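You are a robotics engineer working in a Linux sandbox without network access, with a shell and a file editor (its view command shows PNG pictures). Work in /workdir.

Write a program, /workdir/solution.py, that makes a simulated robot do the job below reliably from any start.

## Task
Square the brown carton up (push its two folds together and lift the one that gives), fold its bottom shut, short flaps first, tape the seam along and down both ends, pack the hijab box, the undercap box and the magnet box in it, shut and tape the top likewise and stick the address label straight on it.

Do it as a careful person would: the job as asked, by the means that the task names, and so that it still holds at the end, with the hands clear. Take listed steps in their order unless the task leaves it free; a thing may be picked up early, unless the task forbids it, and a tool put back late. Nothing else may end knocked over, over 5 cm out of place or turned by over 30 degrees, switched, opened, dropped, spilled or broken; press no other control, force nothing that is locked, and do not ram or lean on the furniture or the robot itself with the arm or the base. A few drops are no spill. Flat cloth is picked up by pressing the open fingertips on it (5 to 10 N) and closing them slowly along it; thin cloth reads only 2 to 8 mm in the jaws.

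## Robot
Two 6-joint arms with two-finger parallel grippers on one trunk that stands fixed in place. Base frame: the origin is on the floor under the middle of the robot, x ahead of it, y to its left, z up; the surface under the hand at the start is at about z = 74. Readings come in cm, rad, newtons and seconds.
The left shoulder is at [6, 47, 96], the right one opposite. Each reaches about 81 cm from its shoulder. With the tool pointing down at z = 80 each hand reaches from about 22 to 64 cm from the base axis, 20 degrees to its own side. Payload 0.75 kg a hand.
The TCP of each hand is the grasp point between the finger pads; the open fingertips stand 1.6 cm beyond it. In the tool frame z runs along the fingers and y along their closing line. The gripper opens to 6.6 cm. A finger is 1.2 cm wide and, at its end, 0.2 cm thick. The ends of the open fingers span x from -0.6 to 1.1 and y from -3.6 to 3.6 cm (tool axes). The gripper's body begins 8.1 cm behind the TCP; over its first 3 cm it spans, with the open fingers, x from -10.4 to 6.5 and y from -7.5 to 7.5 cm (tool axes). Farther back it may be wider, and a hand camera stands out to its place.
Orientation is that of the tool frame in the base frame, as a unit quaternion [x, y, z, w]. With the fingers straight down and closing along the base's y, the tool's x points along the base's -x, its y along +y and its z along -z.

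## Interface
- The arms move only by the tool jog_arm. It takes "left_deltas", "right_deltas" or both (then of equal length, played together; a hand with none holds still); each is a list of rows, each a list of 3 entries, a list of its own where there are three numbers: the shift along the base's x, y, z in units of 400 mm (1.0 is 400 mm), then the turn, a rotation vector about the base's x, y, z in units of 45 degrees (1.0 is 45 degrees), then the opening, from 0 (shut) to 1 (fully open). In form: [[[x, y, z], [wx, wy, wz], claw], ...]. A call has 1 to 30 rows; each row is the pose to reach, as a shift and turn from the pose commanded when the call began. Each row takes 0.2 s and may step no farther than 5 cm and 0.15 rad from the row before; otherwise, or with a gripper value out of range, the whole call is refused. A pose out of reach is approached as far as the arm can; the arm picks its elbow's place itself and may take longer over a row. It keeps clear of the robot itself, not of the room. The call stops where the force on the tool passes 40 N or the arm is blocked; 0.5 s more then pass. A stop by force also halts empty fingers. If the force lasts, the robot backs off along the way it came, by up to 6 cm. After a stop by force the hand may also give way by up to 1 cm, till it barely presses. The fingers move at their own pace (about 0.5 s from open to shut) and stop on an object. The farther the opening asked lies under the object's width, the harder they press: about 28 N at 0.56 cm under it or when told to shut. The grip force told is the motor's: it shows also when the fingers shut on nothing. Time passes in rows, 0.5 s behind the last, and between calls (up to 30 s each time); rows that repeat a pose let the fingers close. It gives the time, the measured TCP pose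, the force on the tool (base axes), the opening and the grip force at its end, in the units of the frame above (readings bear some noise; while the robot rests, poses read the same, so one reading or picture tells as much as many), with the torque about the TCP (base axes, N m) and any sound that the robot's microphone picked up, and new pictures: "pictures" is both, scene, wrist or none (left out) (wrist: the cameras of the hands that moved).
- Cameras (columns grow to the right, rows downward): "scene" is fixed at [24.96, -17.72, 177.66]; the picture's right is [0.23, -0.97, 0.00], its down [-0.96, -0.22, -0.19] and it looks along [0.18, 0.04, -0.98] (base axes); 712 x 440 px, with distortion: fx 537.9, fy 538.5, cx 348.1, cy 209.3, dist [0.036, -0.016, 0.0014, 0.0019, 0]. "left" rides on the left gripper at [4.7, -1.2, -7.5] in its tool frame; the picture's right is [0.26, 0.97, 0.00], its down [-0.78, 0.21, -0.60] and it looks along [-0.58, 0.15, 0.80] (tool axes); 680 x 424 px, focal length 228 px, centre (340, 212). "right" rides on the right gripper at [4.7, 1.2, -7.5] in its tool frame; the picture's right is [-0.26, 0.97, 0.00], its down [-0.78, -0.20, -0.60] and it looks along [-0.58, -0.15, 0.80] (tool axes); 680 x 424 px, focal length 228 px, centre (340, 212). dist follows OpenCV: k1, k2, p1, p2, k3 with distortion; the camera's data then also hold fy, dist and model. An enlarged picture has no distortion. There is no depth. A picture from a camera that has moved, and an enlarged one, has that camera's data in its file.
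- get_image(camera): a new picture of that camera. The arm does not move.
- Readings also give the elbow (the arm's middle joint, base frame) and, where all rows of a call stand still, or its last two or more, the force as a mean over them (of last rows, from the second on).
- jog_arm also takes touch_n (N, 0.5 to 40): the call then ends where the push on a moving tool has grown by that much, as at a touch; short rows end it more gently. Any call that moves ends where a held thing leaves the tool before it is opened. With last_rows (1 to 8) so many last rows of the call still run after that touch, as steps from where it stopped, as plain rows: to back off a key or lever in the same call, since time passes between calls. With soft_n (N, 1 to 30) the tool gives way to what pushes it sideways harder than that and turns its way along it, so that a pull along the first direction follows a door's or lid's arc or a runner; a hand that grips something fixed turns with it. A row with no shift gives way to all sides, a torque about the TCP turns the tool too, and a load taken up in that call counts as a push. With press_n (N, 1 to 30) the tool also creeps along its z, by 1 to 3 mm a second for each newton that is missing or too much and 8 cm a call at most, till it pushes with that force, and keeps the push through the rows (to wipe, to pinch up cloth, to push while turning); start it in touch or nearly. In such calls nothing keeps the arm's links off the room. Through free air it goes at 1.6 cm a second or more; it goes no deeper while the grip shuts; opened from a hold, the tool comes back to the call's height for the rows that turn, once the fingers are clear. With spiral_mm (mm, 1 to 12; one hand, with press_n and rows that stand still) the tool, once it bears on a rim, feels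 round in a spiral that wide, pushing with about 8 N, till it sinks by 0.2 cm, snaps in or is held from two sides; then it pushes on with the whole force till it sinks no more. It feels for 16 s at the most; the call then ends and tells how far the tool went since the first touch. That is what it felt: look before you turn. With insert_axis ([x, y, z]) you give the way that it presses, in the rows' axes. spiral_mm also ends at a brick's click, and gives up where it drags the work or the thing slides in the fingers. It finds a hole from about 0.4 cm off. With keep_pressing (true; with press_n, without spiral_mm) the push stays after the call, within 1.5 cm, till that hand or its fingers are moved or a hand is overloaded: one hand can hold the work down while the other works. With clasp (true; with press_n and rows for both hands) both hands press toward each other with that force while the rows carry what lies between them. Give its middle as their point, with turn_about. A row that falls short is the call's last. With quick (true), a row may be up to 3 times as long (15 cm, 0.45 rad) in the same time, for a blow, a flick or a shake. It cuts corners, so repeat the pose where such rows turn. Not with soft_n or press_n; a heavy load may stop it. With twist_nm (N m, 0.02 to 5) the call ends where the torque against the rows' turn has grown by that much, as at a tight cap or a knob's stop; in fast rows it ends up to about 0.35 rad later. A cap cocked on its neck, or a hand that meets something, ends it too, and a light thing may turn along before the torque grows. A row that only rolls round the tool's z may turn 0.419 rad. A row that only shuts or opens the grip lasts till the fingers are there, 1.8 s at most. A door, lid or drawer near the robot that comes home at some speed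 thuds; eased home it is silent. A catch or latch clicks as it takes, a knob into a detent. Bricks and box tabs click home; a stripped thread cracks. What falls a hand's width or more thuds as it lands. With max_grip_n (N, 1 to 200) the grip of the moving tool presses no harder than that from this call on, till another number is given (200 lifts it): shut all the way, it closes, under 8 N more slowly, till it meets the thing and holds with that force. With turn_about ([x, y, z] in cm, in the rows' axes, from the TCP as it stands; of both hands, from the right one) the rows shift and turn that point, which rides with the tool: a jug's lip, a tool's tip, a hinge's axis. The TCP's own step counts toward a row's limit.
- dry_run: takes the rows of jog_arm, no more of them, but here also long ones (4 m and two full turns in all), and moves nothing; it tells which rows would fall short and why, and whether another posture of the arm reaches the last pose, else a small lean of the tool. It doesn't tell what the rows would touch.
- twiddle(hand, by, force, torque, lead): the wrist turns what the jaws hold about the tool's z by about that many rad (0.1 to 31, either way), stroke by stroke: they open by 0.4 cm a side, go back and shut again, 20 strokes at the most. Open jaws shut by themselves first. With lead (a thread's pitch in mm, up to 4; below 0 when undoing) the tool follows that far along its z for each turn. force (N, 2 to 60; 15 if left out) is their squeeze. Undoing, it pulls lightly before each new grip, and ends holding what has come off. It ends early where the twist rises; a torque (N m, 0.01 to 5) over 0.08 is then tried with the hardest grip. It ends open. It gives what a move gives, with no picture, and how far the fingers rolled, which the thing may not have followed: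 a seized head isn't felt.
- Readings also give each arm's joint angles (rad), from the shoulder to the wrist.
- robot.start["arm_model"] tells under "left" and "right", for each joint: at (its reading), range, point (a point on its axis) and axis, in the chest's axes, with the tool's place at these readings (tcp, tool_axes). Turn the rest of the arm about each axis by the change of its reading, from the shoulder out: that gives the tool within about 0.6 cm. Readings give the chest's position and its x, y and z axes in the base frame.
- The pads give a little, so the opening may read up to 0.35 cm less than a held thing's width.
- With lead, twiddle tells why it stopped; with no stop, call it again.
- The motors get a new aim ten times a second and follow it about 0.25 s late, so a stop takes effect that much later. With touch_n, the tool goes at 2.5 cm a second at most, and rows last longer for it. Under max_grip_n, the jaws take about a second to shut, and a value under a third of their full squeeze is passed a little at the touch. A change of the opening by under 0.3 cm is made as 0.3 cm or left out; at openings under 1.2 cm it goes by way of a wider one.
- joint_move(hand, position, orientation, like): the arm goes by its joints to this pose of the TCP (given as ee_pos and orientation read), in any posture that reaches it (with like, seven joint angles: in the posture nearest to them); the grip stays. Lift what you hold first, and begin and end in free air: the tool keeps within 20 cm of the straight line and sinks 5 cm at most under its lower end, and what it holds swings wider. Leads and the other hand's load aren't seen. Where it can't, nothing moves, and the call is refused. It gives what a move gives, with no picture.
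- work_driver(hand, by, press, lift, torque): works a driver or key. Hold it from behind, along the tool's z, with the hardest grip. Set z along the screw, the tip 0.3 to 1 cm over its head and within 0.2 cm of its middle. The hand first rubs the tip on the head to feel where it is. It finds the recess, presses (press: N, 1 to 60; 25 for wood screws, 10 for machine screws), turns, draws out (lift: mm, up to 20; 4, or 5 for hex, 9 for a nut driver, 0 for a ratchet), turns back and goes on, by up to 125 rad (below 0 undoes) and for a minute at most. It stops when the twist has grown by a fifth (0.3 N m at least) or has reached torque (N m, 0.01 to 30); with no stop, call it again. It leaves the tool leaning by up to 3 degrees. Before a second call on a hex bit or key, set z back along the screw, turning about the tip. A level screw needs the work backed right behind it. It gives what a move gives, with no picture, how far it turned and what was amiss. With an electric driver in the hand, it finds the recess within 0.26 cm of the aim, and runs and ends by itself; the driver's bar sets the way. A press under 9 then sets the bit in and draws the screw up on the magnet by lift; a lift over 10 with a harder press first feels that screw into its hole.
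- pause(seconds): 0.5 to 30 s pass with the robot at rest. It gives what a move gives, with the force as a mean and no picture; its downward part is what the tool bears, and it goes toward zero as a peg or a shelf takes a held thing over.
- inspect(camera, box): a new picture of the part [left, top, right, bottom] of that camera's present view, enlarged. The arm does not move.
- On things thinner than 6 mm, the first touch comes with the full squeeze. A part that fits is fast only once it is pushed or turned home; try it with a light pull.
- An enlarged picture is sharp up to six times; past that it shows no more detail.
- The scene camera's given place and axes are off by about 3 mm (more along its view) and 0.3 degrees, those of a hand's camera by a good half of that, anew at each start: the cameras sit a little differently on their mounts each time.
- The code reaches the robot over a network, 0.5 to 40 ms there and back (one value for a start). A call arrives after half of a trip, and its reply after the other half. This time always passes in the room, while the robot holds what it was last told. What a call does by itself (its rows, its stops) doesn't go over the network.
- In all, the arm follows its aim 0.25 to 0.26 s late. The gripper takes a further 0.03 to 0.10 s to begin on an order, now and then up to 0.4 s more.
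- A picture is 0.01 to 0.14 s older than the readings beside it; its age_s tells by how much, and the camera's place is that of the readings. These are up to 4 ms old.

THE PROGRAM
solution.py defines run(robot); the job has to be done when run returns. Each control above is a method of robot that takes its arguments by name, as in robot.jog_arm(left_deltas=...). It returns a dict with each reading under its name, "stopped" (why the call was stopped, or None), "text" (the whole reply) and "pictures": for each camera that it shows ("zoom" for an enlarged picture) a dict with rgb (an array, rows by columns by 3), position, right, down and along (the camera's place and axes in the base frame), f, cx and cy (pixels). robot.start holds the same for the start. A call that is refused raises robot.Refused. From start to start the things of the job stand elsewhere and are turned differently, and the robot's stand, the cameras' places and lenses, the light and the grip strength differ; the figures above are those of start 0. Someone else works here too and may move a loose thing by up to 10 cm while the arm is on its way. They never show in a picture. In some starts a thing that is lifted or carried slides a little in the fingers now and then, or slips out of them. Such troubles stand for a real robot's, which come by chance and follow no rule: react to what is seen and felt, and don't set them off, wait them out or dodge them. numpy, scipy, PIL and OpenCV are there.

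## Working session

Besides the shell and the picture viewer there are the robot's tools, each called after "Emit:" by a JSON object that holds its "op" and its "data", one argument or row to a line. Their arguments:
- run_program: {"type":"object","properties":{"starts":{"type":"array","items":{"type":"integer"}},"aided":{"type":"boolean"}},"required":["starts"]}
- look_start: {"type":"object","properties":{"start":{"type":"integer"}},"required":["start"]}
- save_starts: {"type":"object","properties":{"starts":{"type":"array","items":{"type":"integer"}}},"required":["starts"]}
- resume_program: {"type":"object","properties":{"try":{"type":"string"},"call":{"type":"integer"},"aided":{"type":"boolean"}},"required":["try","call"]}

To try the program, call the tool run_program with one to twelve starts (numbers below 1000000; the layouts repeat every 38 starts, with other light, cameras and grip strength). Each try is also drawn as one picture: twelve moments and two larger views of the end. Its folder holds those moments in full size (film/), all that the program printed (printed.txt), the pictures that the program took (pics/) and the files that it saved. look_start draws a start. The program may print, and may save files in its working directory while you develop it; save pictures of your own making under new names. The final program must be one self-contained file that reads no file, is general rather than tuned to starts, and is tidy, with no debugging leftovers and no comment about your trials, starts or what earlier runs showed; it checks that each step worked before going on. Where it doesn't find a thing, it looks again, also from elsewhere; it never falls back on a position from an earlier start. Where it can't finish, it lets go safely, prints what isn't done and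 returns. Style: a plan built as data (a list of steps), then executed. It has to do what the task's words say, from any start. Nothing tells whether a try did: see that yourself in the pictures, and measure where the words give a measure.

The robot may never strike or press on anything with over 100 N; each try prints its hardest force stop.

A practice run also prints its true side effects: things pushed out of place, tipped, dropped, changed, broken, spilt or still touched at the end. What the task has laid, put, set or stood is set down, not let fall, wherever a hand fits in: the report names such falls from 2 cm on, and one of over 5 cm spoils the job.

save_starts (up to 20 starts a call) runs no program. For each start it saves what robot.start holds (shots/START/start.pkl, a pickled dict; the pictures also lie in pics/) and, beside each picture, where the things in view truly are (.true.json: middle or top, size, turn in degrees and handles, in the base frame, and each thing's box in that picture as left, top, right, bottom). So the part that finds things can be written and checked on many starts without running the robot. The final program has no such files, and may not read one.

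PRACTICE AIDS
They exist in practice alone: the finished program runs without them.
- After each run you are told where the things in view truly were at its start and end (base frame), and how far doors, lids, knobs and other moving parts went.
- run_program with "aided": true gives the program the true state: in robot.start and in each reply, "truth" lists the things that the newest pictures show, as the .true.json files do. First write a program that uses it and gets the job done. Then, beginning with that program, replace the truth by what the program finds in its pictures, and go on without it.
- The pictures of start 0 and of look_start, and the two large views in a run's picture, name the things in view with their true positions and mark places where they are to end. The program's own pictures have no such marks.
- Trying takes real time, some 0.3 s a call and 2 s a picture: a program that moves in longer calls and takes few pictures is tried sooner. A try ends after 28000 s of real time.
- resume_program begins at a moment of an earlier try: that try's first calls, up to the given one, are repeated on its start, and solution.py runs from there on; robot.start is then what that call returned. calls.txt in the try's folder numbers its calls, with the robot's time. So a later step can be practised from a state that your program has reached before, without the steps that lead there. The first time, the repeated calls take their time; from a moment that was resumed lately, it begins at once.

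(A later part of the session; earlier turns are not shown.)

Emit:
{"op": "run_program", "data": {
  "starts": [53,75,62,76,90,92,100,101,111,113,102,104],
  "aided": true
}}

```text
start 53: the program ran to its end; ended at 449 s after 165 calls; force stops 0; side effects: none; picture: runs/190_start53/film.png
truly, at the start (base frame, cm): hijab box middle [44.4, 4.9, 75.9], turned 1.0 degrees; brown carton inside top [44.5, -10.5, 81.8], turned -90.0 degrees; undercap box middle [62.8, 6.3, 75.7], turned 146.0 degrees; magnet box middle [48.5, 26.1, 75.3], turned -59.0 degrees; address label middle [61.0, 19.0, 81.5], turned -90.0 degrees; brown carton front bottom flap middle [40.1, -10.5, 74.2], turned to 0.0 degrees (shut 90.0, open 0.0); brown carton left bottom flap middle [40.5, -7.0, 74.8], turned to 0.0 degrees (shut 90.0, open 0.0); brown carton back bottom flap middle [40.1, -25.5, 75.1], turned to 0.0 degrees (shut 90.0, open 0.0); brown carton left wall middle [49.0, -7.0, 74.8], turned to 2.0 degrees (shut 90.0, open 0.0); brown carton back wall middle [49.0, -25.5, 75.1], turned to 178.0 degrees (shut 90.0, open 0.0); brown carton left top flap middle [57.5, -7.0, 74.8], turned to 0.0 degrees (shut 90.0, open 0.0); brown carton front top flap middle [57.9, -10.5, 74.2], turned to 0.0 degrees (shut 90.0, open 0.0); rack frame middle [50.5, 72.0, 75.5], turned -90.0 degrees; brown carton back top flap middle [57.9, -25.5, 75.1], turned to 0.0 degrees (shut 90.0, open 0.0); rung middle [51.5, 50.3, 75.9], turned 0.0 degrees; rung middle [51.5, 45.5, 75.9], turned 0.0 degrees
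truly, at the end (base frame, cm): hijab box middle [39.6, 24.9, 75.9], turned -76.0 degrees; brown carton inside top [44.5, -10.5, 81.8], turned -90.0 degrees; undercap box middle [64.6, 7.5, 75.7], turned 126.0 degrees; magnet box middle [48.5, 26.1, 75.3], turned -59.0 degrees; address label middle [61.0, 19.0, 81.5], turned -90.0 degrees; rung bracket middle [37.5, 35.5, 76.1], turned -94.0 degrees; rung bracket middle [43.3, 35.5, 76.1], turned -90.0 degrees; brown carton back bottom flap middle [40.1, -25.5, 75.1], turned to 0.0 degrees (shut 90.0, open 0.0); rung bracket middle [49.1, 35.5, 76.1], turned -86.0 degrees; rung middle [51.5, 40.7, 75.9], turned 0.0 degrees; rung middle [51.5, 45.5, 75.9], turned 0.0 degrees; rung rest middle [51.5, 45.5, 75.0], turned -90.0 degrees; rung bracket middle [54.9, 35.5, 76.1], turned -94.0 degrees; rung middle [51.5, 50.3, 75.9], turned 0.0 degrees; brown carton front bottom flap middle [40.1, -10.5, 74.2], turned to 0.0 degrees (shut 90.0, open 0.0); brown carton left bottom flap middle [40.5, -7.0, 74.8], turned to 0.0 degrees (shut 90.0, open 0.0)
truly, parts that move: brown carton front bottom flap turns from 90 (shut) to 0 (open) degrees: 0 at the start, 0 to 0 on the way, 0 at the end; brown carton left bottom flap turns from 90 (shut) to 0 (open) degrees: 0 at the start, 0 to 0 on the way, 0 at the end; brown carton back bottom flap turns from 90 (shut) to 0 (open) degrees: 0 at the start, 0 to 0 on the way, 0 at the end; brown carton left wall turns from 90 (shut) to 0 (open) degrees: 2 at the start, 2 to 2 on the way, 2 at the end; brown carton back wall turns from 90 (shut) to 0 (open) degrees: 178 at the start, 178 to 178 on the way, 178 at the end; brown carton left top flap turns from 90 (shut) to 0 (open)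 degrees: 0 at the start, 0 to 0 on the way, 0 at the end; brown carton front top flap turns from 90 (shut) to 0 (open) degrees: 0 at the start, 0 to 0 on the way, 0 at the end; brown carton back top flap turns from 90 (shut) to 0 (open) degrees: 0 at the start, 0 to 0 on the way, 0 at the end
Trying to move the boxes out of the way: a box is out of reach.
Trying to move the boxes out of the way: a box is out of reach.
Trying to move the boxes out of the way: a box is out of reach.
Trying to move the boxes out of the way: a box is out of reach.
Trying to move the boxes out of the way: a box is out of reach.
Trying to move the boxes out of the way: a box is out of reach.
UNDONE move the boxes out of the way

start 75: the program ran to its end; ended at 1264 s after 656 calls; force stops 0; side effects: none; picture: runs/190_start75/film.png
truly, at the start (base frame, cm): hijab box middle [40.3, -1.4, 75.9], turned 91.0 degrees; brown carton inside top [39.2, -29.0, 81.8], turned -102.0 degrees; undercap box middle [32.6, 12.5, 75.7], turned -27.0 degrees; magnet box middle [52.2, 20.3, 75.3], turned -4.0 degrees; address label middle [54.3, 2.0, 81.5], turned -71.0 degrees; rack frame middle [45.5, 62.0, 75.5], turned -90.0 degrees; brown carton left bottom flap middle [36.0, -24.7, 74.8], turned to 0.0 degrees (shut 90.0, open 0.0); brown carton front bottom flap middle [34.9, -28.1, 74.2], turned to 0.0 degrees (shut 90.0, open 0.0); brown carton left wall middle [44.3, -26.5, 74.8], turned to 2.0 degrees (shut 90.0, open 0.0); brown carton back bottom flap middle [31.7, -42.8, 75.1], turned to 0.0 degrees (shut 90.0, open 0.0); brown carton left top flap middle [52.6, -28.3, 74.8], turned to 0.0 degrees (shut 90.0, open 0.0); brown carton back wall middle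 [40.4, -44.6, 75.1], turned to 178.0 degrees (shut 90.0, open 0.0); brown carton front top flap middle [52.2, -31.8, 74.2], turned to 0.0 degrees (shut 90.0, open 0.0); rung middle [46.5, 40.3, 75.9], turned 0.0 degrees; brown carton back top flap middle [49.1, -46.5, 75.1], turned to 0.0 degrees (shut 90.0, open 0.0); rung middle [46.5, 35.5, 75.9], turned 0.0 degrees
truly, at the end (base frame, cm): brown carton middle [42.1, -10.2, 79.2], turned -47.0 degrees; address label middle [54.4, 2.0, 81.5], turned -71.0 degrees; rung bracket middle [32.5, 25.5, 76.1], turned -94.0 degrees; rung bracket middle [38.3, 25.5, 76.1], turned -90.0 degrees; rung middle [46.5, 35.5, 75.9], turned 0.0 degrees; rung middle [46.5, 40.3, 75.9], turned 0.0 degrees; rung middle [46.5, 30.7, 75.9], turned 0.0 degrees; rung bracket middle [44.1, 25.5, 76.1], turned -86.0 degrees; rung rest middle [46.5, 35.5, 75.0], turned -90.0 degrees; rung bracket middle [49.9, 25.5, 76.1], turned -94.0 degrees; brown carton right top flap middle [41.6, -21.2, 83.8], turned to 91.2 degrees (shut 90.0, open 0.0); brown carton back top flap middle [34.1, -18.6, 84.3], turned to 90.2 degrees (shut 90.0, open 0.0); red tape gun middle [53.8, -61.0, 76.9], turned 13.0 degrees; brown carton back wall middle [31.3, -21.2, 79.2], turned to 92.4 degrees (shut 90.0, open 0.0); brown carton right wall middle [44.3, -23.9, 79.2], turned to 87.6 degrees (shut 90.0, open 0.0); rung bracket middle [55.7, 25.5, 76.1], turned -90.0 degrees
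truly, parts that move: brown carton left bottom flap turns from 90 (shut) to 0 (open) degrees: 0 at the start, 0 to 151.5 on the way, 89.7 at the end; brown carton front bottom flap turns from 90 (shut) to 0 (open) degrees: 0 at the start, -1.5 to 90.4 on the way, 90 at the end; brown carton left wall turns from 90 (shut) to 0 (open) degrees: 2 at the start, 2 to 135.1 on the way, 87.6 at the end; brown carton back bottom flap turns from 90 (shut) to 0 (open) degrees: 0 at the start, -1.5 to 90.4 on the way, 90 at the end; brown carton left top flap turns from 90 (shut) to 0 (open) degrees: 0 at the start, 0 to 150 on the way, 90.5 at the end; brown carton back wall turns from 90 (shut) to 0 (open) degrees: 178 at the start, 45 to 178 on the way, 92.4 at the end; brown carton front top flap turns from 90 (shut) to 0 (open) degrees: 0 at the start, -72.1 to 90.3 on the way, 90.2 at the end; brown carton back top flap turns from 90 (shut) to 0 (open) degrees: 0 at the start, -70.6 to 90.4 on the way, 90.2 at the end
Trying to stick the label on: the left arm cannot reach that.
Trying to stick the label on: the left arm cannot reach that.
Trying to stick the label on: the left arm cannot reach that.
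Trying to stick the label on: the left arm cannot reach that.
UNDONE stick the label on

start 62: the program ran to its end; ended at 1497 s after 783 calls; force stops 0; side effects: none; picture: runs/190_start62/film.png
truly, at the start (base frame, cm): brown carton middle [50.6, -21.2, 74.2], turned -86.0 degrees; hijab box middle [47.0, -1.5, 75.9], turned -10.0 degrees; brown carton inside top [46.2, -21.5, 81.8], turned -86.0 degrees; undercap box middle [32.8, -1.4, 75.7], turned 8.0 degrees; magnet box middle [33.7, 8.2, 75.3], turned -114.0 degrees; address label middle [53.6, 11.0, 81.5], turned -67.0 degrees; rung bracket middle [32.5, 25.5, 76.1], turned -94.0 degrees; rung bracket middle [38.3, 25.5, 76.1], turned -90.0 degrees; brown carton back bottom flap middle [42.8, -36.8, 75.1], turned to 0.0 degrees (shut 90.0, open 0.0); rung bracket middle [44.1, 25.5, 76.1], turned -86.0 degrees; brown carton front bottom flap middle [41.7, -21.8, 74.2], turned to 0.0 degrees (shut 90.0, open 0.0); brown carton back wall middle [51.7, -36.1, 75.1], turned to 178.0 degrees (shut 90.0, open 0.0); label feeder middle [56.0, 12.0, 77.7], turned -67.0 degrees; brown carton left bottom flap middle [41.9, -18.3, 74.8], turned to 0.0 degrees (shut 90.0, open 0.0); brown carton left wall middle [50.3, -17.7, 74.8], turned to 2.0 degrees (shut 90.0, open 0.0); rung bracket middle [49.9, 25.5, 76.1], turned -94.0 degrees
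truly, at the end (base frame, cm): brown carton middle [42.3, -10.5, 79.2], turned -47.0 degrees; address label middle [39.1, -14.3, 84.5], turned -137.0 degrees; rung bracket middle [32.5, 25.5, 76.1], turned -94.0 degrees; rung bracket middle [38.3, 25.5, 76.1], turned -90.0 degrees; red tape gun middle [47.9, -56.3, 76.9], turned 34.0 degrees; rung middle [46.5, 35.5, 75.9], turned 0.0 degrees; rung middle [46.5, 40.3, 75.9], turned 0.0 degrees; rung middle [46.5, 30.7, 75.9], turned 0.0 degrees; rung bracket middle [44.1, 25.5, 76.1], turned -86.0 degrees; rung rest middle [46.5, 35.5, 75.0], turned -90.0 degrees; rung bracket middle [49.9, 25.5, 76.1], turned -94.0 degrees; brown carton right top flap middle [41.8, -21.4, 83.7], turned to 92.7 degrees (shut 90.0, open 0.0); brown carton back top flap middle [34.3, -18.8, 84.3], turned to 90.1 degrees (shut 90.0, open 0.0); brown carton back wall middle [31.5, -21.4, 79.2], turned to 92.3 degrees (shut 90.0, open 0.0); brown carton right wall middle [44.5, -24.1, 79.2], turned to 87.7 degrees (shut 90.0, open 0.0); rung bracket middle [55.7, 25.5, 76.1], turned -90.0 degrees
truly, parts that move: brown carton back bottom flap turns from 90 (shut) to 0 (open) degrees: 0 at the start, -1.5 to 90.4 on the way, 90 at the end; brown carton front bottom flap turns from 90 (shut) to 0 (open) degrees: 0 at the start, -1.5 to 90.5 on the way, 90 at the end; brown carton back wall turns from 90 (shut) to 0 (open) degrees: 178 at the start, 45 to 178 on the way, 92.3 at the end; brown carton left bottom flap turns from 90 (shut) to 0 (open) degrees: 0 at the start, 0 to 156.1 on the way, 90.9 at the end; brown carton left wall turns from 90 (shut) to 0 (open) degrees: 2 at the start, 2 to 135 on the way, 87.7 at the end; brown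 carton left top flap turns from 90 (shut) to 0 (open) degrees: 0 at the start, -0.3 to 152.1 on the way, 90.9 at the end; brown carton front top flap turns from 90 (shut) to 0 (open) degrees: 0 at the start, -74.4 to 90.4 on the way, 90.1 at the end; brown carton back top flap turns from 90 (shut) to 0 (open) degrees: 0 at the start, -71.4 to 90.4 on the way, 90.1 at the end
Trying to fold the long bottom flaps: the long flaps do not fold down.
ALL DONE

start 76: the program ran to its end; ended at 1577 s after 795 calls; force stops 0; side effects: none; picture: runs/190_start76/film.png
truly, at the start (base frame, cm): hijab box middle [48.5, -4.2, 75.9], turned 1.0 degrees; brown carton inside top [41.9, -24.9, 81.8], turned -86.0 degrees; undercap box middle [34.2, 6.2, 75.7], turned -29.0 degrees; magnet box middle [33.9, 18.7, 75.3], turned 44.0 degrees; address label middle [56.4, 12.7, 81.5], turned -126.0 degrees; brown carton back wall middle [47.5, -39.6, 75.1], turned to 178.0 degrees (shut 90.0, open 0.0); brown carton back bottom flap middle [38.6, -40.2, 75.1], turned to 0.0 degrees (shut 90.0, open 0.0); brown carton back top flap middle [56.3, -38.9, 75.1], turned to 0.0 degrees (shut 90.0, open 0.0); brown carton left wall middle [46.1, -21.1, 74.8], turned to 2.0 degrees (shut 90.0, open 0.0); brown carton front bottom flap middle [37.5, -25.2, 74.2], turned to 0.0 degrees (shut 90.0, open 0.0); brown carton left bottom flap middle [37.7, -21.7, 74.8], turned to 0.0 degrees (shut 90.0, open 0.0); brown carton front top flap middle [55.3, -24.0, 74.2], turned to 0.0 degrees (shut 90.0, open 0.0); brown carton left top flap middle [54.6, -20.5, 74.8], turned to 0.0 degrees (shut 90.0, open 0.0); red tape gun middle [50.0, -58.8, 76.9], turned 20.0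 degrees; rung bracket middle [32.5, 25.5, 76.1], turned -94.0 degrees; rung bracket middle [38.3, 25.5, 76.1], turned -90.0 degrees
truly, at the end (base frame, cm): brown carton middle [42.5, -10.2, 79.2], turned -47.0 degrees; address label middle [59.1, 10.5, 81.5], turned -115.0 degrees; rung bracket middle [32.5, 25.5, 76.1], turned -94.0 degrees; rung bracket middle [38.3, 25.5, 76.1], turned -90.0 degrees; rung middle [46.5, 35.5, 75.9], turned 0.0 degrees; rung middle [46.5, 40.3, 75.9], turned 0.0 degrees; rung middle [46.5, 30.7, 75.9], turned 0.0 degrees; rung bracket middle [44.1, 25.5, 76.1], turned -86.0 degrees; rung rest middle [46.5, 35.5, 75.0], turned -90.0 degrees; rung bracket middle [49.9, 25.5, 76.1], turned -94.0 degrees; red tape gun middle [50.7, -59.7, 76.9], turned 20.0 degrees; rung bracket middle [55.7, 25.5, 76.1], turned -90.0 degrees
truly, parts that move: brown carton back wall turns from 90 (shut) to 0 (open) degrees: 178 at the start, 45 to 178 on the way, 92.4 at the end; brown carton back bottom flap turns from 90 (shut) to 0 (open) degrees: 0 at the start, -1.5 to 90.6 on the way, 90 at the end; brown carton back top flap turns from 90 (shut) to 0 (open) degrees: 0 at the start, -75.1 to 90.5 on the way, 90.1 at the end; brown carton left wall turns from 90 (shut) to 0 (open) degrees: 2 at the start, 2 to 135 on the way, 87.6 at the end; brown carton front bottom flap turns from 90 (shut) to 0 (open) degrees: 0 at the start, -1.5 to 90.5 on the way, 90 at the end; brown carton left bottom flap turns from 90 (shut) to 0 (open) degrees: 0 at the start, 0 to 156.1 on the way, 90.2 at the end; brown carton front top flap turns from 90 (shut) to 0 (open) degrees: 0 at the start, -76.6 to 90.4 on the way, 89.8 at the end; brown carton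 left top flap turns from 90 (shut) to 0 (open) degrees: 0 at the start, 0 to 155.6 on the way, 94.2 at the end
Trying to pack the hijab box: the carton is no longer where it was.
Trying to stick the label on: the arm stopped (stopped in row 6 (left hand): the held thing left the tool; the commanded pose is now the measured one).
Trying to stick the label on: the label does not hang from the fingers.
Trying to stick the label on: the label does not hang from the fingers.
Trying to stick the label on: the label does not hang from the fingers.
UNDONE stick the label on

start 90: the program ran to its end; ended at 1353 s after 728 calls; force stops 0; side effects: none; picture: runs/190_start90/film.png
truly, at the start (base frame, cm): brown carton middle [50.1, -20.2, 74.2], turned -71.0 degrees; hijab box middle [41.6, 0.1, 75.9], turned 173.0 degrees; brown carton inside top [45.9, -21.7, 81.8], turned -71.0 degrees; undercap box middle [29.5, 17.3, 75.7], turned 100.0 degrees; magnet box middle [41.4, 16.2, 75.3], turned 84.0 degrees; address label middle [60.0, 1.2, 81.5], turned -82.0 degrees; brown carton front bottom flap middle [41.8, -23.2, 74.2], turned to 0.0 degrees (shut 90.0, open 0.0); brown carton left bottom flap middle [41.0, -19.7, 74.8], turned to 0.0 degrees (shut 90.0, open 0.0); brown carton back bottom flap middle [46.8, -37.3, 75.1], turned to 0.0 degrees (shut 90.0, open 0.0); brown carton left wall middle [49.0, -16.9, 74.8], turned to 2.0 degrees (shut 90.0, open 0.0); rung bracket middle [32.5, 25.5, 76.1], turned -94.0 degrees; brown carton back wall middle [55.1, -34.4, 75.1], turned to 178.0 degrees (shut 90.0, open 0.0); rung bracket middle [38.3, 25.5, 76.1], turned -90.0 degrees; rung bracket middle [44.1, 25.5, 76.1], turned -86.0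 degrees; brown carton left top flap middle [57.0, -14.1, 74.8], turned to 0.0 degrees (shut 90.0, open 0.0); brown carton front top flap middle [58.5, -17.3, 74.2], turned to 0.0 degrees (shut 90.0, open 0.0)
truly, at the end (base frame, cm): brown carton middle [42.0, -10.4, 79.2], turned -46.0 degrees; address label middle [38.9, -14.0, 84.5], turned -135.0 degrees; rung bracket middle [32.5, 25.5, 76.1], turned -94.0 degrees; rung bracket middle [38.3, 25.5, 76.1], turned -90.0 degrees; rung middle [46.5, 35.5, 75.9], turned 0.0 degrees; rung middle [46.5, 40.3, 75.9], turned 0.0 degrees; rung middle [46.5, 30.7, 75.9], turned 0.0 degrees; rung bracket middle [44.1, 25.5, 76.1], turned -86.0 degrees; rung rest middle [46.5, 35.5, 75.0], turned -90.0 degrees; red tape gun middle [52.3, -57.6, 76.9], turned 19.0 degrees; rung bracket middle [49.9, 25.5, 76.1], turned -94.0 degrees; brown carton right top flap middle [41.7, -21.3, 83.8], turned to 91.7 degrees (shut 90.0, open 0.0); brown carton back top flap middle [34.0, -18.7, 84.3], turned to 90.1 degrees (shut 90.0, open 0.0); brown carton back wall middle [31.2, -21.4, 79.2], turned to 91.6 degrees (shut 90.0, open 0.0); brown carton right wall middle [44.4, -24.0, 79.2], turned to 88.4 degrees (shut 90.0, open 0.0); rung bracket middle [55.7, 25.5, 76.1], turned -90.0 degrees
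truly, parts that move: brown carton front bottom flap turns from 90 (shut) to 0 (open) degrees: 0 at the start, -1.5 to 90.4 on the way, 90 at the end; brown carton left bottom flap turns from 90 (shut) to 0 (open) degrees: 0 at the start, 0 to 154.1 on the way, 89.7 at the end; brown carton back bottom flap turns from 90 (shut) to 0 (open) degrees: 0 at the start, -1.5 to 90.4 on the way, 90 at the end; brown carton left wall turns from 90 (shut) to 0 (open) degrees: 2 at the start, 2 to 135 on the way, 88.4 at the end; brown carton back wall turns from 90 (shut) to 0 (open) degrees: 178 at the start, 45 to 178 on the way, 91.6 at the end; brown carton left top flap turns from 90 (shut) to 0 (open) degrees: 0 at the start, 0 to 155.3 on the way, 89.8 at the end; brown carton front top flap turns from 90 (shut) to 0 (open) degrees: 0 at the start, -82.2 to 90.3 on the way, 90.1 at the end; brown carton back top flap turns from 90 (shut) to 0 (open) degrees: 0 at the start, -67.6 to 90.4 on the way, 90.1 at the end
Trying to pack the magnet box: the magnet box has slid in the fingers.
Trying to pack the magnet box: the magnet box has slid in the fingers.
ALL DONE

start 92: the program ran to its end; ended at 1474 s after 771 calls; force stops 0; side effects: none; picture: runs/190_start92/film.png
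truly, at the start (base frame, cm): hijab box middle [41.6, -7.5, 75.9], turned 8.0 degrees; brown carton inside top [39.7, -25.1, 81.8], turned -90.0 degrees; undercap box middle [36.0, 6.8, 75.7], turned -3.0 degrees; magnet box middle [42.9, 17.3, 75.3], turned 164.0 degrees; address label middle [56.0, 9.0, 81.5], turned -90.0 degrees; brown carton back wall middle [44.3, -40.1, 75.1], turned to 178.0 degrees (shut 90.0, open 0.0); brown carton back bottom flap middle [35.4, -40.1, 75.1], turned to 0.0 degrees (shut 90.0, open 0.0); brown carton front bottom flap middle [35.3, -25.1, 74.2], turned to 0.0 degrees (shut 90.0, open 0.0); brown carton back top flap middle [53.2, -40.0, 75.1], turned to 0.0 degrees (shut 90.0, open 0.0); brown carton left wall middle [44.2, -21.6, 74.8], turned to 2.0 degrees (shut 90.0, open 0.0); brown carton left bottom flap middle [35.7, -21.6, 74.8], turned to 0.0 degrees (shut 90.0, open 0.0); brown carton front top flap middle [53.1, -25.0, 74.2], turned to 0.0 degrees (shut 90.0, open 0.0); brown carton left top flap middle [52.6, -21.5, 74.8], turned to 0.0 degrees (shut 90.0, open 0.0); rung bracket middle [32.5, 25.5, 76.1], turned -94.0 degrees; red tape gun middle [47.4, -61.6, 76.9], turned 10.0 degrees; rung bracket middle [38.3, 25.5, 76.1], turned -90.0 degrees
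truly, at the end (base frame, cm): brown carton middle [42.1, -10.1, 79.2], turned -46.0 degrees; address label middle [38.9, -13.4, 84.6], turned -135.0 degrees; rung bracket middle [32.5, 25.5, 76.1], turned -94.0 degrees; rung bracket middle [38.3, 25.5, 76.1], turned -90.0 degrees; rung middle [46.5, 35.5, 75.9], turned 0.0 degrees; rung middle [46.5, 40.3, 75.9], turned 0.0 degrees; rung middle [46.5, 30.7, 75.9], turned 0.0 degrees; rung bracket middle [44.1, 25.5, 76.1], turned -86.0 degrees; rung rest middle [46.5, 35.5, 75.0], turned -90.0 degrees; red tape gun middle [48.8, -61.7, 76.9], turned 13.0 degrees; brown carton right top flap middle [41.7, -21.0, 83.7], turned to 93.8 degrees (shut 90.0, open 0.0); brown carton back top flap middle [34.0, -18.4, 84.4], turned to 88.5 degrees (shut 90.0, open 0.0); rung bracket middle [49.9, 25.5, 76.1], turned -94.0 degrees; brown carton back wall middle [31.3, -21.1, 79.3], turned to 91.7 degrees (shut 90.0, open 0.0); brown carton right wall middle [44.4, -23.7, 79.2], turned to 88.3 degrees (shut 90.0, open 0.0); rung bracket middle [55.7, 25.5, 76.1], turned -90.0 degrees
truly, parts that move: brown carton back wall turns from 90 (shut) to 0 (open) degrees: 178 at the start, 45 to 178 on the way, 91.7 at the end; brown carton back bottom flap turns from 90 (shut) to 0 (open) degrees: 0 at the start, -1.5 to 90.5 on the way, 89.9 at the end; brown carton front bottom flap turns from 90 (shut) to 0 (open) degrees: 0 at the start, -1.5 to 90.4 on the way, 90 at the end; brown carton back top flap turns from 90 (shut) to 0 (open) degrees: 0 at the start, -75.6 to 89.5 on the way, 88.5 at the end; brown carton left wall turns from 90 (shut) to 0 (open) degrees: 2 at the start, 2 to 135 on the way, 88.3 at the end; brown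 carton left bottom flap turns from 90 (shut) to 0 (open) degrees: 0 at the start, 0 to 152.1 on the way, 89.6 at the end; brown carton front top flap turns from 90 (shut) to 0 (open) degrees: 0 at the start, -72.1 to 89.1 on the way, 88.6 at the end; brown carton left top flap turns from 90 (shut) to 0 (open) degrees: 0 at the start, 0 to 155.2 on the way, 89.6 at the end
Trying to fold the long top flaps: the long flaps do not fold down.
ALL DONE

start 100: the program ran to its end; ended at 1405 s after 731 calls; force stops 1, the hardest at 40 N; side effects: none; picture: runs/190_start100/film.png
truly, at the start (base frame, cm): brown carton middle [50.6, -21.2, 74.2], turned -86.0 degrees; hijab box middle [47.0, -1.5, 75.9], turned -10.0 degrees; brown carton inside top [46.2, -21.5, 81.8], turned -86.0 degrees; undercap box middle [32.8, -1.4, 75.7], turned 8.0 degrees; magnet box middle [33.7, 8.2, 75.3], turned -114.0 degrees; address label middle [53.6, 11.0, 81.5], turned -67.0 degrees; brown carton back bottom flap middle [42.8, -36.8, 75.1], turned to 0.0 degrees (shut 90.0, open 0.0); label feeder middle [56.0, 12.0, 77.7], turned -67.0 degrees; rung bracket middle [38.3, 25.5, 76.1], turned -90.0 degrees; rung bracket middle [32.5, 25.5, 76.1], turned -94.0 degrees; brown carton front bottom flap middle [41.7, -21.8, 74.2], turned to 0.0 degrees (shut 90.0, open 0.0); rung bracket middle [44.1, 25.5, 76.1], turned -86.0 degrees; brown carton back wall middle [51.7, -36.1, 75.1], turned to 178.0 degrees (shut 90.0, open 0.0); brown carton left bottom flap middle [41.9, -18.3, 74.8], turned to 0.0 degrees (shut 90.0, open 0.0); rung bracket middle [49.9, 25.5, 76.1], turned -94.0 degrees; brown carton left wall middle [50.3, -17.7, 74.8], turned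 to 2.0 degrees (shut 90.0, open 0.0)
truly, at the end (base frame, cm): brown carton middle [43.0, -9.9, 79.2], turned -46.0 degrees; address label middle [39.8, -13.2, 84.5], turned -135.0 degrees; rung bracket middle [32.5, 25.5, 76.1], turned -94.0 degrees; rung bracket middle [38.3, 25.5, 76.1], turned -90.0 degrees; rung middle [46.5, 35.5, 75.9], turned 0.0 degrees; rung middle [46.5, 40.3, 75.9], turned 0.0 degrees; rung middle [46.5, 30.7, 75.9], turned 0.0 degrees; rung bracket middle [44.1, 25.5, 76.1], turned -86.0 degrees; red tape gun middle [48.0, -55.5, 76.9], turned 35.0 degrees; rung rest middle [46.5, 35.5, 75.0], turned -90.0 degrees; rung bracket middle [49.9, 25.5, 76.1], turned -94.0 degrees; brown carton right top flap middle [42.6, -20.9, 83.8], turned to 92.2 degrees (shut 90.0, open 0.0); brown carton back top flap middle [35.0, -18.3, 84.3], turned to 90.1 degrees (shut 90.0, open 0.0); brown carton back wall middle [32.3, -20.9, 79.2], turned to 92.2 degrees (shut 90.0, open 0.0); brown carton right wall middle [45.3, -23.5, 79.2], turned to 87.8 degrees (shut 90.0, open 0.0); rung bracket middle [55.7, 25.5, 76.1], turned -90.0 degrees
truly, parts that move: brown carton back bottom flap turns from 90 (shut) to 0 (open) degrees: 0 at the start, -1.4 to 90.5 on the way, 90 at the end; brown carton front bottom flap turns from 90 (shut) to 0 (open) degrees: 0 at the start, -1.5 to 90.5 on the way, 90 at the end; brown carton back wall turns from 90 (shut) to 0 (open) degrees: 178 at the start, 45 to 178 on the way, 92.2 at the end; brown carton left bottom flap turns from 90 (shut) to 0 (open) degrees: 0 at the start, 0 to 154.8 on the way, 89.7 at the end; brown carton left wall turns from 90 (shut) to 0 (open) degrees: 2 at the start, 2 to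 135 on the way, 87.8 at the end; brown carton left top flap turns from 90 (shut) to 0 (open) degrees: 0 at the start, -1.5 to 152.9 on the way, 92.3 at the end; brown carton front top flap turns from 90 (shut) to 0 (open) degrees: 0 at the start, -77.1 to 90.4 on the way, 90.1 at the end; brown carton back top flap turns from 90 (shut) to 0 (open) degrees: 0 at the start, -69.2 to 90.4 on the way, 90.1 at the end
Trying to spread the long top flaps: the arm stopped (stopped in row 1 (left hand): the force on the tool passed its limit at 40 N (the readings are from after the stop); the commanded pose is now the measured one).
ALL DONE

start 101: the program ran to its end; ended at 1499 s after 773 calls; force stops 0; side effects: none; picture: runs/190_start101/film.png
truly, at the start (base frame, cm): brown carton middle [34.1, -23.6, 74.2], turned -82.0 degrees; hijab box middle [48.7, 1.9, 75.9], turned -79.0 degrees; brown carton inside top [29.7, -24.3, 81.8], turned -82.0 degrees; undercap box middle [35.6, 2.7, 75.7], turned 0.0 degrees; magnet box middle [33.9, -6.0, 75.3], turned 8.0 degrees; address label middle [58.3, 12.4, 81.5], turned -89.0 degrees; brown carton back wall middle [36.3, -38.5, 75.1], turned to 178.0 degrees (shut 90.0, open 0.0); brown carton left wall middle [33.7, -20.2, 74.8], turned to 2.0 degrees (shut 90.0, open 0.0); brown carton back top flap middle [45.0, -37.2, 75.1], turned to 0.0 degrees (shut 90.0, open 0.0); brown carton front top flap middle [42.9, -22.4, 74.2], turned to 0.0 degrees (shut 90.0, open 0.0); brown carton left top flap middle [42.1, -19.0, 74.8], turned to 0.0 degrees (shut 90.0, open 0.0); brown carton back bottom flap middle [27.5, -39.7, 75.1], turned to 0.0 degrees (shut 90.0, open 0.0); brown carton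 front bottom flap middle [25.4, -24.9, 74.2], turned to 0.0 degrees (shut 90.0, open 0.0); brown carton left bottom flap middle [25.2, -21.4, 74.8], turned to 0.0 degrees (shut 90.0, open 0.0); rung bracket middle [32.5, 25.5, 76.1], turned -94.0 degrees; rung bracket middle [38.3, 25.5, 76.1], turned -90.0 degrees
truly, at the end (base frame, cm): brown carton middle [42.5, -10.2, 79.3], turned -48.0 degrees; address label middle [38.8, -14.4, 84.5], turned -137.0 degrees; rung bracket middle [32.5, 25.5, 76.1], turned -94.0 degrees; rung bracket middle [38.3, 25.5, 76.1], turned -90.0 degrees; rung middle [46.5, 35.5, 75.9], turned 0.0 degrees; rung middle [46.5, 40.3, 75.9], turned 0.0 degrees; rung middle [46.5, 30.7, 75.9], turned 0.0 degrees; rung bracket middle [44.1, 25.5, 76.1], turned -86.0 degrees; rung rest middle [46.5, 35.5, 75.0], turned -90.0 degrees; rung bracket middle [49.9, 25.5, 76.1], turned -94.0 degrees; red tape gun middle [53.6, -57.3, 76.9], turned 10.0 degrees; rung bracket middle [55.7, 25.5, 76.1], turned -90.0 degrees
truly, parts that move: brown carton back wall turns from 90 (shut) to 0 (open) degrees: 178 at the start, 45 to 178 on the way, 92.2 at the end; brown carton left wall turns from 90 (shut) to 0 (open) degrees: 2 at the start, 2 to 135 on the way, 87.8 at the end; brown carton back top flap turns from 90 (shut) to 0 (open) degrees: 0 at the start, -76.7 to 90.4 on the way, 90 at the end; brown carton front top flap turns from 90 (shut) to 0 (open) degrees: 0 at the start, -72.9 to 90.4 on the way, 90.1 at the end; brown carton left top flap turns from 90 (shut) to 0 (open) degrees: 0 at the start, 0 to 155.6 on the way, 93.7 at the end; brown carton back bottom flap turns from 90 (shut) to 0 (open) degrees: 0 at the start,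 -1.5 to 90.5 on the way, 90 at the end; brown carton front bottom flap turns from 90 (shut) to 0 (open) degrees: 0 at the start, -1.5 to 90.4 on the way, 90 at the end; brown carton left bottom flap turns from 90 (shut) to 0 (open) degrees: 0 at the start, 0 to 156.1 on the way, 89.7 at the end
Trying to fold the long top flaps: the long flaps do not fold down.
ALL DONE

start 111: the program ran to its end; ended at 1350 s after 720 calls; force stops 0; side effects: none; picture: runs/190_start111/film.png
truly, at the start (base frame, cm): brown carton middle [38.6, -20.6, 74.2], turned -79.0 degrees; hijab box middle [39.7, 0.9, 75.9], turned -87.0 degrees; brown carton inside top [34.3, -21.4, 81.8], turned -79.0 degrees; undercap box middle [46.5, 15.4, 75.7], turned -104.0 degrees; magnet box middle [32.7, 13.7, 75.3], turned 136.0 degrees; address label middle [56.0, 1.4, 81.5], turned -97.0 degrees; brown carton back wall middle [41.6, -35.3, 75.1], turned to 178.0 degrees (shut 90.0, open 0.0); brown carton back top flap middle [50.3, -33.5, 75.1], turned to 0.0 degrees (shut 90.0, open 0.0); brown carton back bottom flap middle [32.9, -37.0, 75.1], turned to 0.0 degrees (shut 90.0, open 0.0); red tape gun middle [46.2, -57.6, 76.9], turned 18.0 degrees; brown carton front top flap middle [47.4, -18.8, 74.2], turned to 0.0 degrees (shut 90.0, open 0.0); brown carton left wall middle [38.0, -17.1, 74.8], turned to 2.0 degrees (shut 90.0, open 0.0); brown carton left top flap middle [46.3, -15.5, 74.8], turned to 0.0 degrees (shut 90.0, open 0.0); brown carton front bottom flap middle [29.9, -22.3, 74.2], turned to 0.0 degrees (shut 90.0, open 0.0); label feeder middle [58.6, 1.1, 77.7], turned -97.0 degrees; rung bracket middle [32.5, 25.5, 76.1], turned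 -94.0 degrees
truly, at the end (base frame, cm): brown carton middle [42.2, -10.1, 79.3], turned -46.0 degrees; address label middle [39.5, -14.3, 84.5], turned -135.0 degrees; rung bracket middle [32.5, 25.5, 76.1], turned -94.0 degrees; rung bracket middle [38.3, 25.5, 76.1], turned -90.0 degrees; rung middle [46.5, 35.5, 75.9], turned 0.0 degrees; rung middle [46.5, 40.3, 75.9], turned 0.0 degrees; rung middle [46.5, 30.7, 75.9], turned 0.0 degrees; rung bracket middle [44.1, 25.5, 76.1], turned -86.0 degrees; rung rest middle [46.5, 35.5, 75.0], turned -90.0 degrees; red tape gun middle [47.5, -57.1, 76.9], turned 17.0 degrees; rung bracket middle [49.9, 25.5, 76.1], turned -94.0 degrees; rung bracket middle [55.7, 25.5, 76.1], turned -90.0 degrees
truly, parts that move: brown carton back wall turns from 90 (shut) to 0 (open) degrees: 178 at the start, 45 to 178 on the way, 92.5 at the end; brown carton back top flap turns from 90 (shut) to 0 (open) degrees: 0 at the start, -71.4 to 90.4 on the way, 90.1 at the end; brown carton back bottom flap turns from 90 (shut) to 0 (open) degrees: 0 at the start, -1.5 to 90.5 on the way, 90 at the end; brown carton front top flap turns from 90 (shut) to 0 (open) degrees: 0 at the start, -73.5 to 90.4 on the way, 90.1 at the end; brown carton left wall turns from 90 (shut) to 0 (open) degrees: 2 at the start, 2 to 135 on the way, 87.5 at the end; brown carton left top flap turns from 90 (shut) to 0 (open) degrees: 0 at the start, 0 to 154.3 on the way, 93.3 at the end; brown carton front bottom flap turns from 90 (shut) to 0 (open) degrees: 0 at the start, -1.5 to 90.5 on the way, 90 at the end; brown carton left bottom flap turns from 90 (shut) to 0 (open) degrees: 0 at the start, 0 to 155.9 on the way, 91 at the end
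ALL DONE

start 113: the program ran to its end; ended at 1279 s after 675 calls; force stops 0; side effects: none; picture: runs/190_start113/film.png
truly, at the start (base frame, cm): brown carton middle [43.5, -29.9, 74.2], turned -102.0 degrees; hijab box middle [40.3, -1.4, 75.9], turned 91.0 degrees; brown carton inside top [39.2, -29.0, 81.8], turned -102.0 degrees; undercap box middle [32.6, 12.5, 75.7], turned -27.0 degrees; magnet box middle [52.2, 20.3, 75.3], turned -4.0 degrees; address label middle [54.3, 2.0, 81.5], turned -71.0 degrees; brown carton left bottom flap middle [36.0, -24.7, 74.8], turned to 0.0 degrees (shut 90.0, open 0.0); brown carton front bottom flap middle [34.9, -28.1, 74.2], turned to 0.0 degrees (shut 90.0, open 0.0); brown carton left wall middle [44.3, -26.5, 74.8], turned to 2.0 degrees (shut 90.0, open 0.0); brown carton back bottom flap middle [31.7, -42.8, 75.1], turned to 0.0 degrees (shut 90.0, open 0.0); rung bracket middle [32.5, 25.5, 76.1], turned -94.0 degrees; rung bracket middle [38.3, 25.5, 76.1], turned -90.0 degrees; brown carton back wall middle [40.4, -44.6, 75.1], turned to 178.0 degrees (shut 90.0, open 0.0); rung bracket middle [44.1, 25.5, 76.1], turned -86.0 degrees; label feeder middle [56.8, 2.8, 77.7], turned -71.0 degrees; brown carton left top flap middle [52.6, -28.3, 74.8], turned to 0.0 degrees (shut 90.0, open 0.0)
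truly, at the end (base frame, cm): brown carton middle [42.0, -10.2, 79.2], turned -46.0 degrees; address label middle [54.4, 2.0, 81.5], turned -71.0 degrees; rung bracket middle [32.5, 25.5, 76.1], turned -94.0 degrees; rung bracket middle [38.3, 25.5, 76.1], turned -90.0 degrees; rung middle [46.5, 35.5, 75.9], turned 0.0 degrees; rung middle [46.5, 40.3, 75.9], turned 0.0 degrees; rung middle [46.5, 30.7, 75.9], turned 0.0 degrees; rung bracket middle [44.1, 25.5, 76.1], turned -86.0 degrees; rung rest middle [46.5, 35.5, 75.0], turned -90.0 degrees; rung bracket middle [49.9, 25.5, 76.1], turned -94.0 degrees; red tape gun middle [54.0, -60.4, 76.9], turned 10.0 degrees; rung bracket middle [55.7, 25.5, 76.1], turned -90.0 degrees
truly, parts that move: brown carton left bottom flap turns from 90 (shut) to 0 (open) degrees: 0 at the start, 0 to 154.1 on the way, 89.9 at the end; brown carton front bottom flap turns from 90 (shut) to 0 (open) degrees: 0 at the start, -1.5 to 90.4 on the way, 90 at the end; brown carton left wall turns from 90 (shut) to 0 (open) degrees: 2 at the start, 2 to 135.1 on the way, 87.6 at the end; brown carton back bottom flap turns from 90 (shut) to 0 (open) degrees: 0 at the start, -1.5 to 90.4 on the way, 90 at the end; brown carton back wall turns from 90 (shut) to 0 (open) degrees: 178 at the start, 45 to 178 on the way, 92.4 at the end; brown carton left top flap turns from 90 (shut) to 0 (open) degrees: 0 at the start, 0 to 152.6 on the way, 92.4 at the end; brown carton back top flap turns from 90 (shut) to 0 (open) degrees: 0 at the start, -69.8 to 90.4 on the way, 90.2 at the end; brown carton front top flap turns from 90 (shut) to 0 (open) degrees: 0 at the start, -72.1 to 90.4 on the way, 90.2 at the end
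Trying to move the boxes out of the way: the undercap box is no longer where it was.
Trying to stick the label on: the left arm cannot reach that.
Trying to stick the label on: the left arm cannot reach that.
Trying to stick the label on: the left arm cannot reach that.
Trying to stick the label on: the left arm cannot reach that.
UNDONE stick the label on

start 102: the program ran to its end; ended at 449 s after 215 calls; force stops 0; side effects: none; picture: runs/190_start102/film.png
truly, at the start (base frame, cm): brown carton middle [49.2, -7.9, 74.2], turned -80.0 degrees; hijab box middle [61.2, 10.6, 75.9], turned -174.0 degrees; brown carton inside top [44.8, -8.7, 81.8], turned -80.0 degrees; undercap box middle [44.5, 12.5, 75.7], turned -58.0 degrees; magnet box middle [48.4, 27.4, 75.3], turned 30.0 degrees; address label middle [63.1, 29.5, 81.5], turned -126.0 degrees; brown carton left bottom flap middle [40.2, -5.9, 74.8], turned to 0.0 degrees (shut 90.0, open 0.0); brown carton front bottom flap middle [40.5, -9.5, 74.2], turned to 0.0 degrees (shut 90.0, open 0.0); brown carton left wall middle [48.6, -4.4, 74.8], turned to 2.0 degrees (shut 90.0, open 0.0); brown carton back bottom flap middle [43.1, -24.2, 75.1], turned to 0.0 degrees (shut 90.0, open 0.0); brown carton back wall middle [51.9, -22.6, 75.1], turned to 178.0 degrees (shut 90.0, open 0.0); rung bracket middle [42.5, 40.5, 76.1], turned -94.0 degrees; brown carton left top flap middle [56.9, -2.9, 74.8], turned to 0.0 degrees (shut 90.0, open 0.0); rung bracket middle [48.3, 40.5, 76.1], turned -90.0 degrees; brown carton front top flap middle [57.9, -6.3, 74.2], turned to 0.0 degrees (shut 90.0, open 0.0); rung bracket middle [54.1, 40.5, 76.1], turned -86.0 degrees
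truly, at the end (base frame, cm): brown carton middle [35.8, -9.0, 86.6], turned -61.0 degrees; hijab box middle [54.6, 18.3, 75.9], turned 137.0 degrees; brown carton inside top [42.5, -5.3, 91.1], turned -61.0 degrees; undercap box middle [39.4, 32.3, 75.7], turned -88.0 degrees; magnet box middle [48.4, 27.4, 75.3], turned 30.0 degrees; address label middle [63.1, 29.5, 81.5], turned -126.0 degrees; brown carton front bottom flap middle [35.7, -9.1, 95.5], turned to -1.3 degrees (shut 90.0, open 0.0); brown carton right bottom flap middle [45.9, -11.7, 91.0], turned to 95.6 degrees (shut 90.0, open 0.0); rung bracket middle [42.5, 40.5, 76.1], turned -94.0 degrees; brown carton right wall middle [47.9, -15.0, 86.6], turned to 91.1 degrees (shut 90.0, open 0.0); brown carton left bottom flap middle [38.9, 1.3, 91.1], turned to 93.7 degrees (shut 90.0, open 0.0); brown carton front top flap middle [35.9, -9.0, 77.8], turned to 1.2 degrees (shut 90.0, open 0.0); rung bracket middle [48.3, 40.5, 76.1], turned -90.0 degrees; brown carton left wall middle [37.0, 4.6, 86.6], turned to 91.1 degrees (shut 90.0, open 0.0); brown carton back bottom flap middle [49.2, -1.3, 95.5], turned to -1.2 degrees (shut 90.0, open 0.0); rung bracket middle [54.1, 40.5, 76.1], turned -86.0 degrees
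truly, parts that move: brown carton left bottom flap turns from 90 (shut) to 0 (open) degrees: 0 at the start, 0 to 154.3 on the way, 93.7 at the end; brown carton front bottom flap turns from 90 (shut) to 0 (open) degrees: 0 at the start, -1.5 to 2 on the way, -1.3 at the end; brown carton left wall turns from 90 (shut) to 0 (open) degrees: 2 at the start, 2 to 135 on the way, 91.1 at the end; brown carton back bottom flap turns from 90 (shut) to 0 (open) degrees: 0 at the start, -1.3 to 0 on the way, -1.2 at the end; brown carton back wall turns from 90 (shut) to 0 (open) degrees: 178 at the start, 45 to 178 on the way, 88.9 at the end; brown carton left top flap turns from 90 (shut) to 0 (open) degrees: 0 at the start, 0 to 0 on the way, -0 at the end; brown carton front top flap turns from 90 (shut) to 0 (open) degrees: 0 at the start, 0 to 1.2 on the way, 1.2 at the end; brown carton back top flap turns from 90 (shut) to 0 (open) degrees: 0 at the start, 0 to 1.3 on the way, 1.2 at the end
Trying to fold the long bottom flaps: the left arm cannot reach that.
Trying to fold the long bottom flaps: the left arm cannot reach that.
Trying to fold the long bottom flaps: the left arm cannot reach that.
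Trying to fold the long bottom flaps: the left arm cannot reach that.
UNDONE fold the long bottom flaps

start 104: the program ran to its end; ended at 1303 s after 691 calls; force stops 1, the hardest at 40 N; side effects: none; picture: runs/190_start104/film.png
truly, at the start (base frame, cm): brown carton middle [42.1, -11.9, 74.2], turned -60.0 degrees; hijab box middle [40.4, 7.2, 75.9], turned -11.0 degrees; brown carton inside top [38.3, -14.2, 81.8], turned -60.0 degrees; undercap box middle [36.4, 16.4, 75.7], turned -8.0 degrees; magnet box middle [32.0, 28.5, 75.3], turned 133.0 degrees; address label middle [54.3, 21.8, 81.5], turned -58.0 degrees; brown carton left bottom flap middle [33.0, -13.1, 74.8], turned to 0.0 degrees (shut 90.0, open 0.0); brown carton front bottom flap middle [34.4, -16.4, 74.2], turned to 0.0 degrees (shut 90.0, open 0.0); brown carton left wall middle [40.4, -8.9, 74.8], turned to 2.0 degrees (shut 90.0, open 0.0); rung bracket middle [32.5, 35.5, 76.1], turned -94.0 degrees; brown carton left top flap middle [47.7, -4.6, 74.8], turned to 0.0 degrees (shut 90.0, open 0.0); rung bracket middle [38.3, 35.5, 76.1], turned -90.0 degrees; brown carton back bottom flap middle [41.9, -29.3, 75.1], turned to 0.0 degrees (shut 90.0, open 0.0); brown carton front top flap middle [49.8, -7.5, 74.2], turned to 0.0 degrees (shut 90.0, open 0.0); label feeder middle [56.5, 23.2, 77.7], turned -58.0 degrees; brown carton back wall middle [49.6, -24.9, 75.1], turned to 178.0 degrees (shut 90.0, open 0.0)
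truly, at the end (base frame, cm): brown carton middle [42.4, -9.8, 79.2], turned -47.0 degrees; address label middle [39.4, -12.8, 84.5], turned -138.0 degrees; brown carton back top flap middle [34.4, -18.1, 84.3], turned to 89.9 degrees (shut 90.0, open 0.0); brown carton right top flap middle [42.0, -20.8, 83.9], turned to 89.8 degrees (shut 90.0, open 0.0); rung bracket middle [32.5, 35.5, 76.1], turned -94.0 degrees; brown carton back wall middle [31.6, -20.7, 79.3], turned to 92.4 degrees (shut 90.0, open 0.0); rung bracket middle [38.3, 35.5, 76.1], turned -90.0 degrees; rung bracket middle [44.1, 35.5, 76.1], turned -86.0 degrees; brown carton right wall middle [44.7, -23.5, 79.2], turned to 87.6 degrees (shut 90.0, open 0.0); rung middle [46.5, 40.7, 75.9], turned 0.0 degrees; rung middle [46.5, 45.5, 75.9], turned 0.0 degrees; brown carton front top flap middle [39.7, -12.4, 84.3], turned to 90.1 degrees (shut 90.0, open 0.0); rung middle [46.5, 50.3, 75.9], turned 0.0 degrees; brown carton left top flap middle [32.1, -9.8, 83.8], turned to 91.7 degrees (shut 90.0, open 0.0); rung rest middle [46.5, 45.5, 75.0], turned -90.0 degrees; rung bracket middle [49.9, 35.5, 76.1], turned -94.0 degrees
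truly, parts that move: brown carton left bottom flap turns from 90 (shut) to 0 (open) degrees: 0 at the start, 0 to 154.1 on the way, 89.7 at the end; brown carton front bottom flap turns from 90 (shut) to 0 (open) degrees: 0 at the start, 0 to 90.4 on the way, 90 at the end; brown carton left wall turns from 90 (shut) to 0 (open) degrees: 2 at the start, 2 to 135 on the way, 87.6 at the end; brown carton left top flap turns from 90 (shut) to 0 (open) degrees: 0 at the start, 0 to 151.7 on the way, 91.7 at the end; brown carton back bottom flap turns from 90 (shut) to 0 (open) degrees: 0 at the start, 0 to 90.4 on the way, 90 at the end; brown carton front top flap turns from 90 (shut) to 0 (open) degrees: 0 at the start, -75 to 90.3 on the way, 90.1 at the end; brown carton back wall turns from 90 (shut) to 0 (open) degrees: 178 at the start, 45 to 178 on the way, 92.4 at the end; brown carton back top flap turns from 90 (shut) to 0 (open) degrees: 0 at the start, -68.3 to 90.3 on the way, 89.9 at the end
Trying to square the carton up: the arm stopped (stopped in row 1 (right hand): the force on the tool passed its limit at 40 N (the readings are from after the stop); the commanded pose is now the measured one).
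ALL DONE
```

```bash
cd /workdir; ./lg 190_start76 220 | sed -n '/>> 18/,$p' | head -20; echo; ./lg 190_start53 260 | head -24; echo; ./lg 190_start102 200 | sed -n '/>> 4/,$p' | head -8; grep '>> 18\|>> 1 \|>> 5 ' runs/190_start{75,113,76,53,102}/log.txt | cut -c1-90
```

```text
>> 18 stick the label on call 732 t=1454
   stand ([36.9 -15.9 -47.1] (90 90 90 90 0)) TRUE [37 -15.3 -47] {btf: 90 rtf: 94 bw: 92 rw: 88 ftf: 90} (79.2 90)
   !! call 746 stopped in row 6 (left hand): the held thing left the tool 
XX call 746 Trouble(the arm stopped (stopped in row 6 (left hand): the held thing left the tool)) move:436 < go:441 < take_label:2825 < label_carton:2897
   stand ([36.9 -15.9 -47.1] (90 90 90 90 0)) TRUE [37 -15.3 -47] {btf: 90 rtf: 94 bw: 92 rw: 88 ftf: 90 ltf: 94} (79.2 90)
   confirm [-0.3 -0.1 0] 0 0.5 0.51
XX call 762 Trouble(the label does not hang from the fingers) stick_label:2870 < label_carton:2898
   stand ([36.9 -15.9 -46.8] (90 90 90 90 0)) TRUE [37 -15.3 -47] {btf: 90 rtf: 94 bw: 92 rw: 88 ftf: 90 ltf: 94} (79.2 90)
   confirm [-0.2 0 0] 0 0.5 0.5
XX call 776 Trouble(the label does not hang from the fingers) stick_label:2870 < label_carton:2898
   stand ([36.9 -15.9 -46.9] (90 90 90 90 0)) TRUE [37 -15.3 -47] {btf: 90 rtf: 94 bw: 92 rw: 88 ftf: 90 ltf: 94} (79.2 90)
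   confirm [-0.2 0.1 0] 0 0.5 0.5
XX call 790 Trouble(the label does not hang from the fingers) stick_label:2870 < label_carton:2898
END [stick the label on] 1576.8

/workdir/runs/190_start53
>> 0 find the things call 0 t=0
   flat [49.3 -10.4 -89.7] TRUE None
>> 1 move the boxes out of the way call 75 t=147
   find_boxes h [44.5 5.1 -179.1] T ([44.4 4.9 75.9] 1) u [63.1 6.5 146.4] T ([62.8 6.3 75.7] 146) m [48.7 26.4 120.1] T ([48.5 26.1 75.3] -59)
   nudge_box left tip [57.8 4.9 75.2] shift [1.8 2.7 0] press 0 end [63.6 7.3 128.7] z [3.9 -3.2 -8.7]
   find_boxes h [44.6 5.1 -179.3] T ([44.4 4.9 75.9] 1) u [64.8 7.7 126.2] T ([64.6 7.5 75.7] 126) m [48.8 26.4 120.6] T ([48.5 26.1 75.3] -59)
   choose_parking [37 -4 -49] [41 -10 -73] h [0 0] [39.5 25 105]
   look_closely hijab box [44.4 4.7 -178.8] exp [44.6 5.1 -179.3] TRUE ([44.4 4.9 75.9] 1 0)
   hold_now hijab box [-0 0 -0.1] -0.6 0.42
   find_boxes h [39.9 25.1 104.2] T ([39.6 24.9 75.9] -76) u [64.8 7.7 125.9] T ([64.6 7.5 75.7] 126) m [48.7 26.4 120.7] T ([48.5 26.1 75.3] -59)
   choose_parking [37 -4 -49] [41 -10 -73] 
   choose_parking [37 -4 -49] [41 -10 -73] 
   choose_parking [37 -4 -49] [41 -10 -73] 
   choose_parking [37 -4 -49] [41 -10 -73] 
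   choose_parking [37 -4 -49] [41 -10 -73] 
XX call 124 Trouble(a box is out of reach) make_room:2708
   find_boxes h [39.9 25.1 104.4] T ([39.6 24.9 75.9] -76) u [64.8 7.7 126.1] T ([64.6 7.5 75.7] 126) m [48.7 26.3 120.8] T ([48.5 26.1 75.3] -59)
   choose_parking [37 -4 -49] [41 -10 -73] 
   choose_parking [37 -4 -49] [41 -10 -73] 
   choose_parking [37 -4 -49] [41 -10 -73] 
   choose_parking [37 -4 -49] [41 -10 -73] 
   choose_parking [37 -4 -49] [41 -10 -73] 
   choose_parking [37 -4 -49] [41 -10 -73] 

>> 4 fold the short bottom flaps call 193 t=357
   stand ([42.5 -5.4 -58.5] (0 0 0 0 8)) TRUE [42.1 -4.6 -59] {fbf: 1 rw: 84 lw: 84 ftf: 1} (86.6 90)
   confirm [0 0.2 0] 1 0.53 0.53
   !! call 200 stopped in row 3 (right hand): the held thing left the tool 
   stand ([42.3 -5.4 -60.7] (0 90 0 85 0)) TRUE [42.4 -5.3 -61] {fbf: -1 rbf: 96 rw: 91 lw: 91 ftf: 1 lbf: 94} (86.6 90)
>> 5 fold the long bottom flaps call 210 t=430
   stand ([42.4 -5.4 -61] (0 90 0 85 0)) TRUE [42.4 -5.3 -61] {fbf: -1 rbf: 96 rw: 91 lw: 91 ftf: 1 lbf: 94} (86.6 90)
XX call 211 Trouble(the left arm cannot reach that) travel:524 < bend_long_flaps:1911 < fold_long_flaps:1938
runs/190_start75/log.txt:>> 1 move the boxes out of the way call 68 t=108 16:54:00
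runs/190_start75/log.txt:>> 5 fold the long bottom flaps call 228 t=453 17:05:32
runs/190_start75/log.txt:>> 18 stick the label on call 646 t=1244 17:22:44
runs/190_start113/log.txt:>> 1 move the boxes out of the way call 67 t=105 16:54:06
runs/190_start113/log.txt:>> 5 fold the long bottom flaps call 248 t=491 17:07:39
runs/190_start113/log.txt:>> 18 stick the label on call 658 t=1254 17:23:32
runs/190_start76/log.txt:>> 1 move the boxes out of the way call 67 t=116 16:53:26
runs/190_start76/log.txt:>> 5 fold the long bottom flaps call 218 t=475 17:07:08
runs/190_start76/log.txt:>> 18 stick the label on call 732 t=1454 17:26:35
runs/190_start53/log.txt:>> 1 move the boxes out of the way call 75 t=147 16:55:01
runs/190_start102/log.txt:>> 1 move the boxes out of the way call 71 t=122 16:54:10
runs/190_start102/log.txt:>> 5 fold the long bottom flaps call 210 t=430 17:05:10
```

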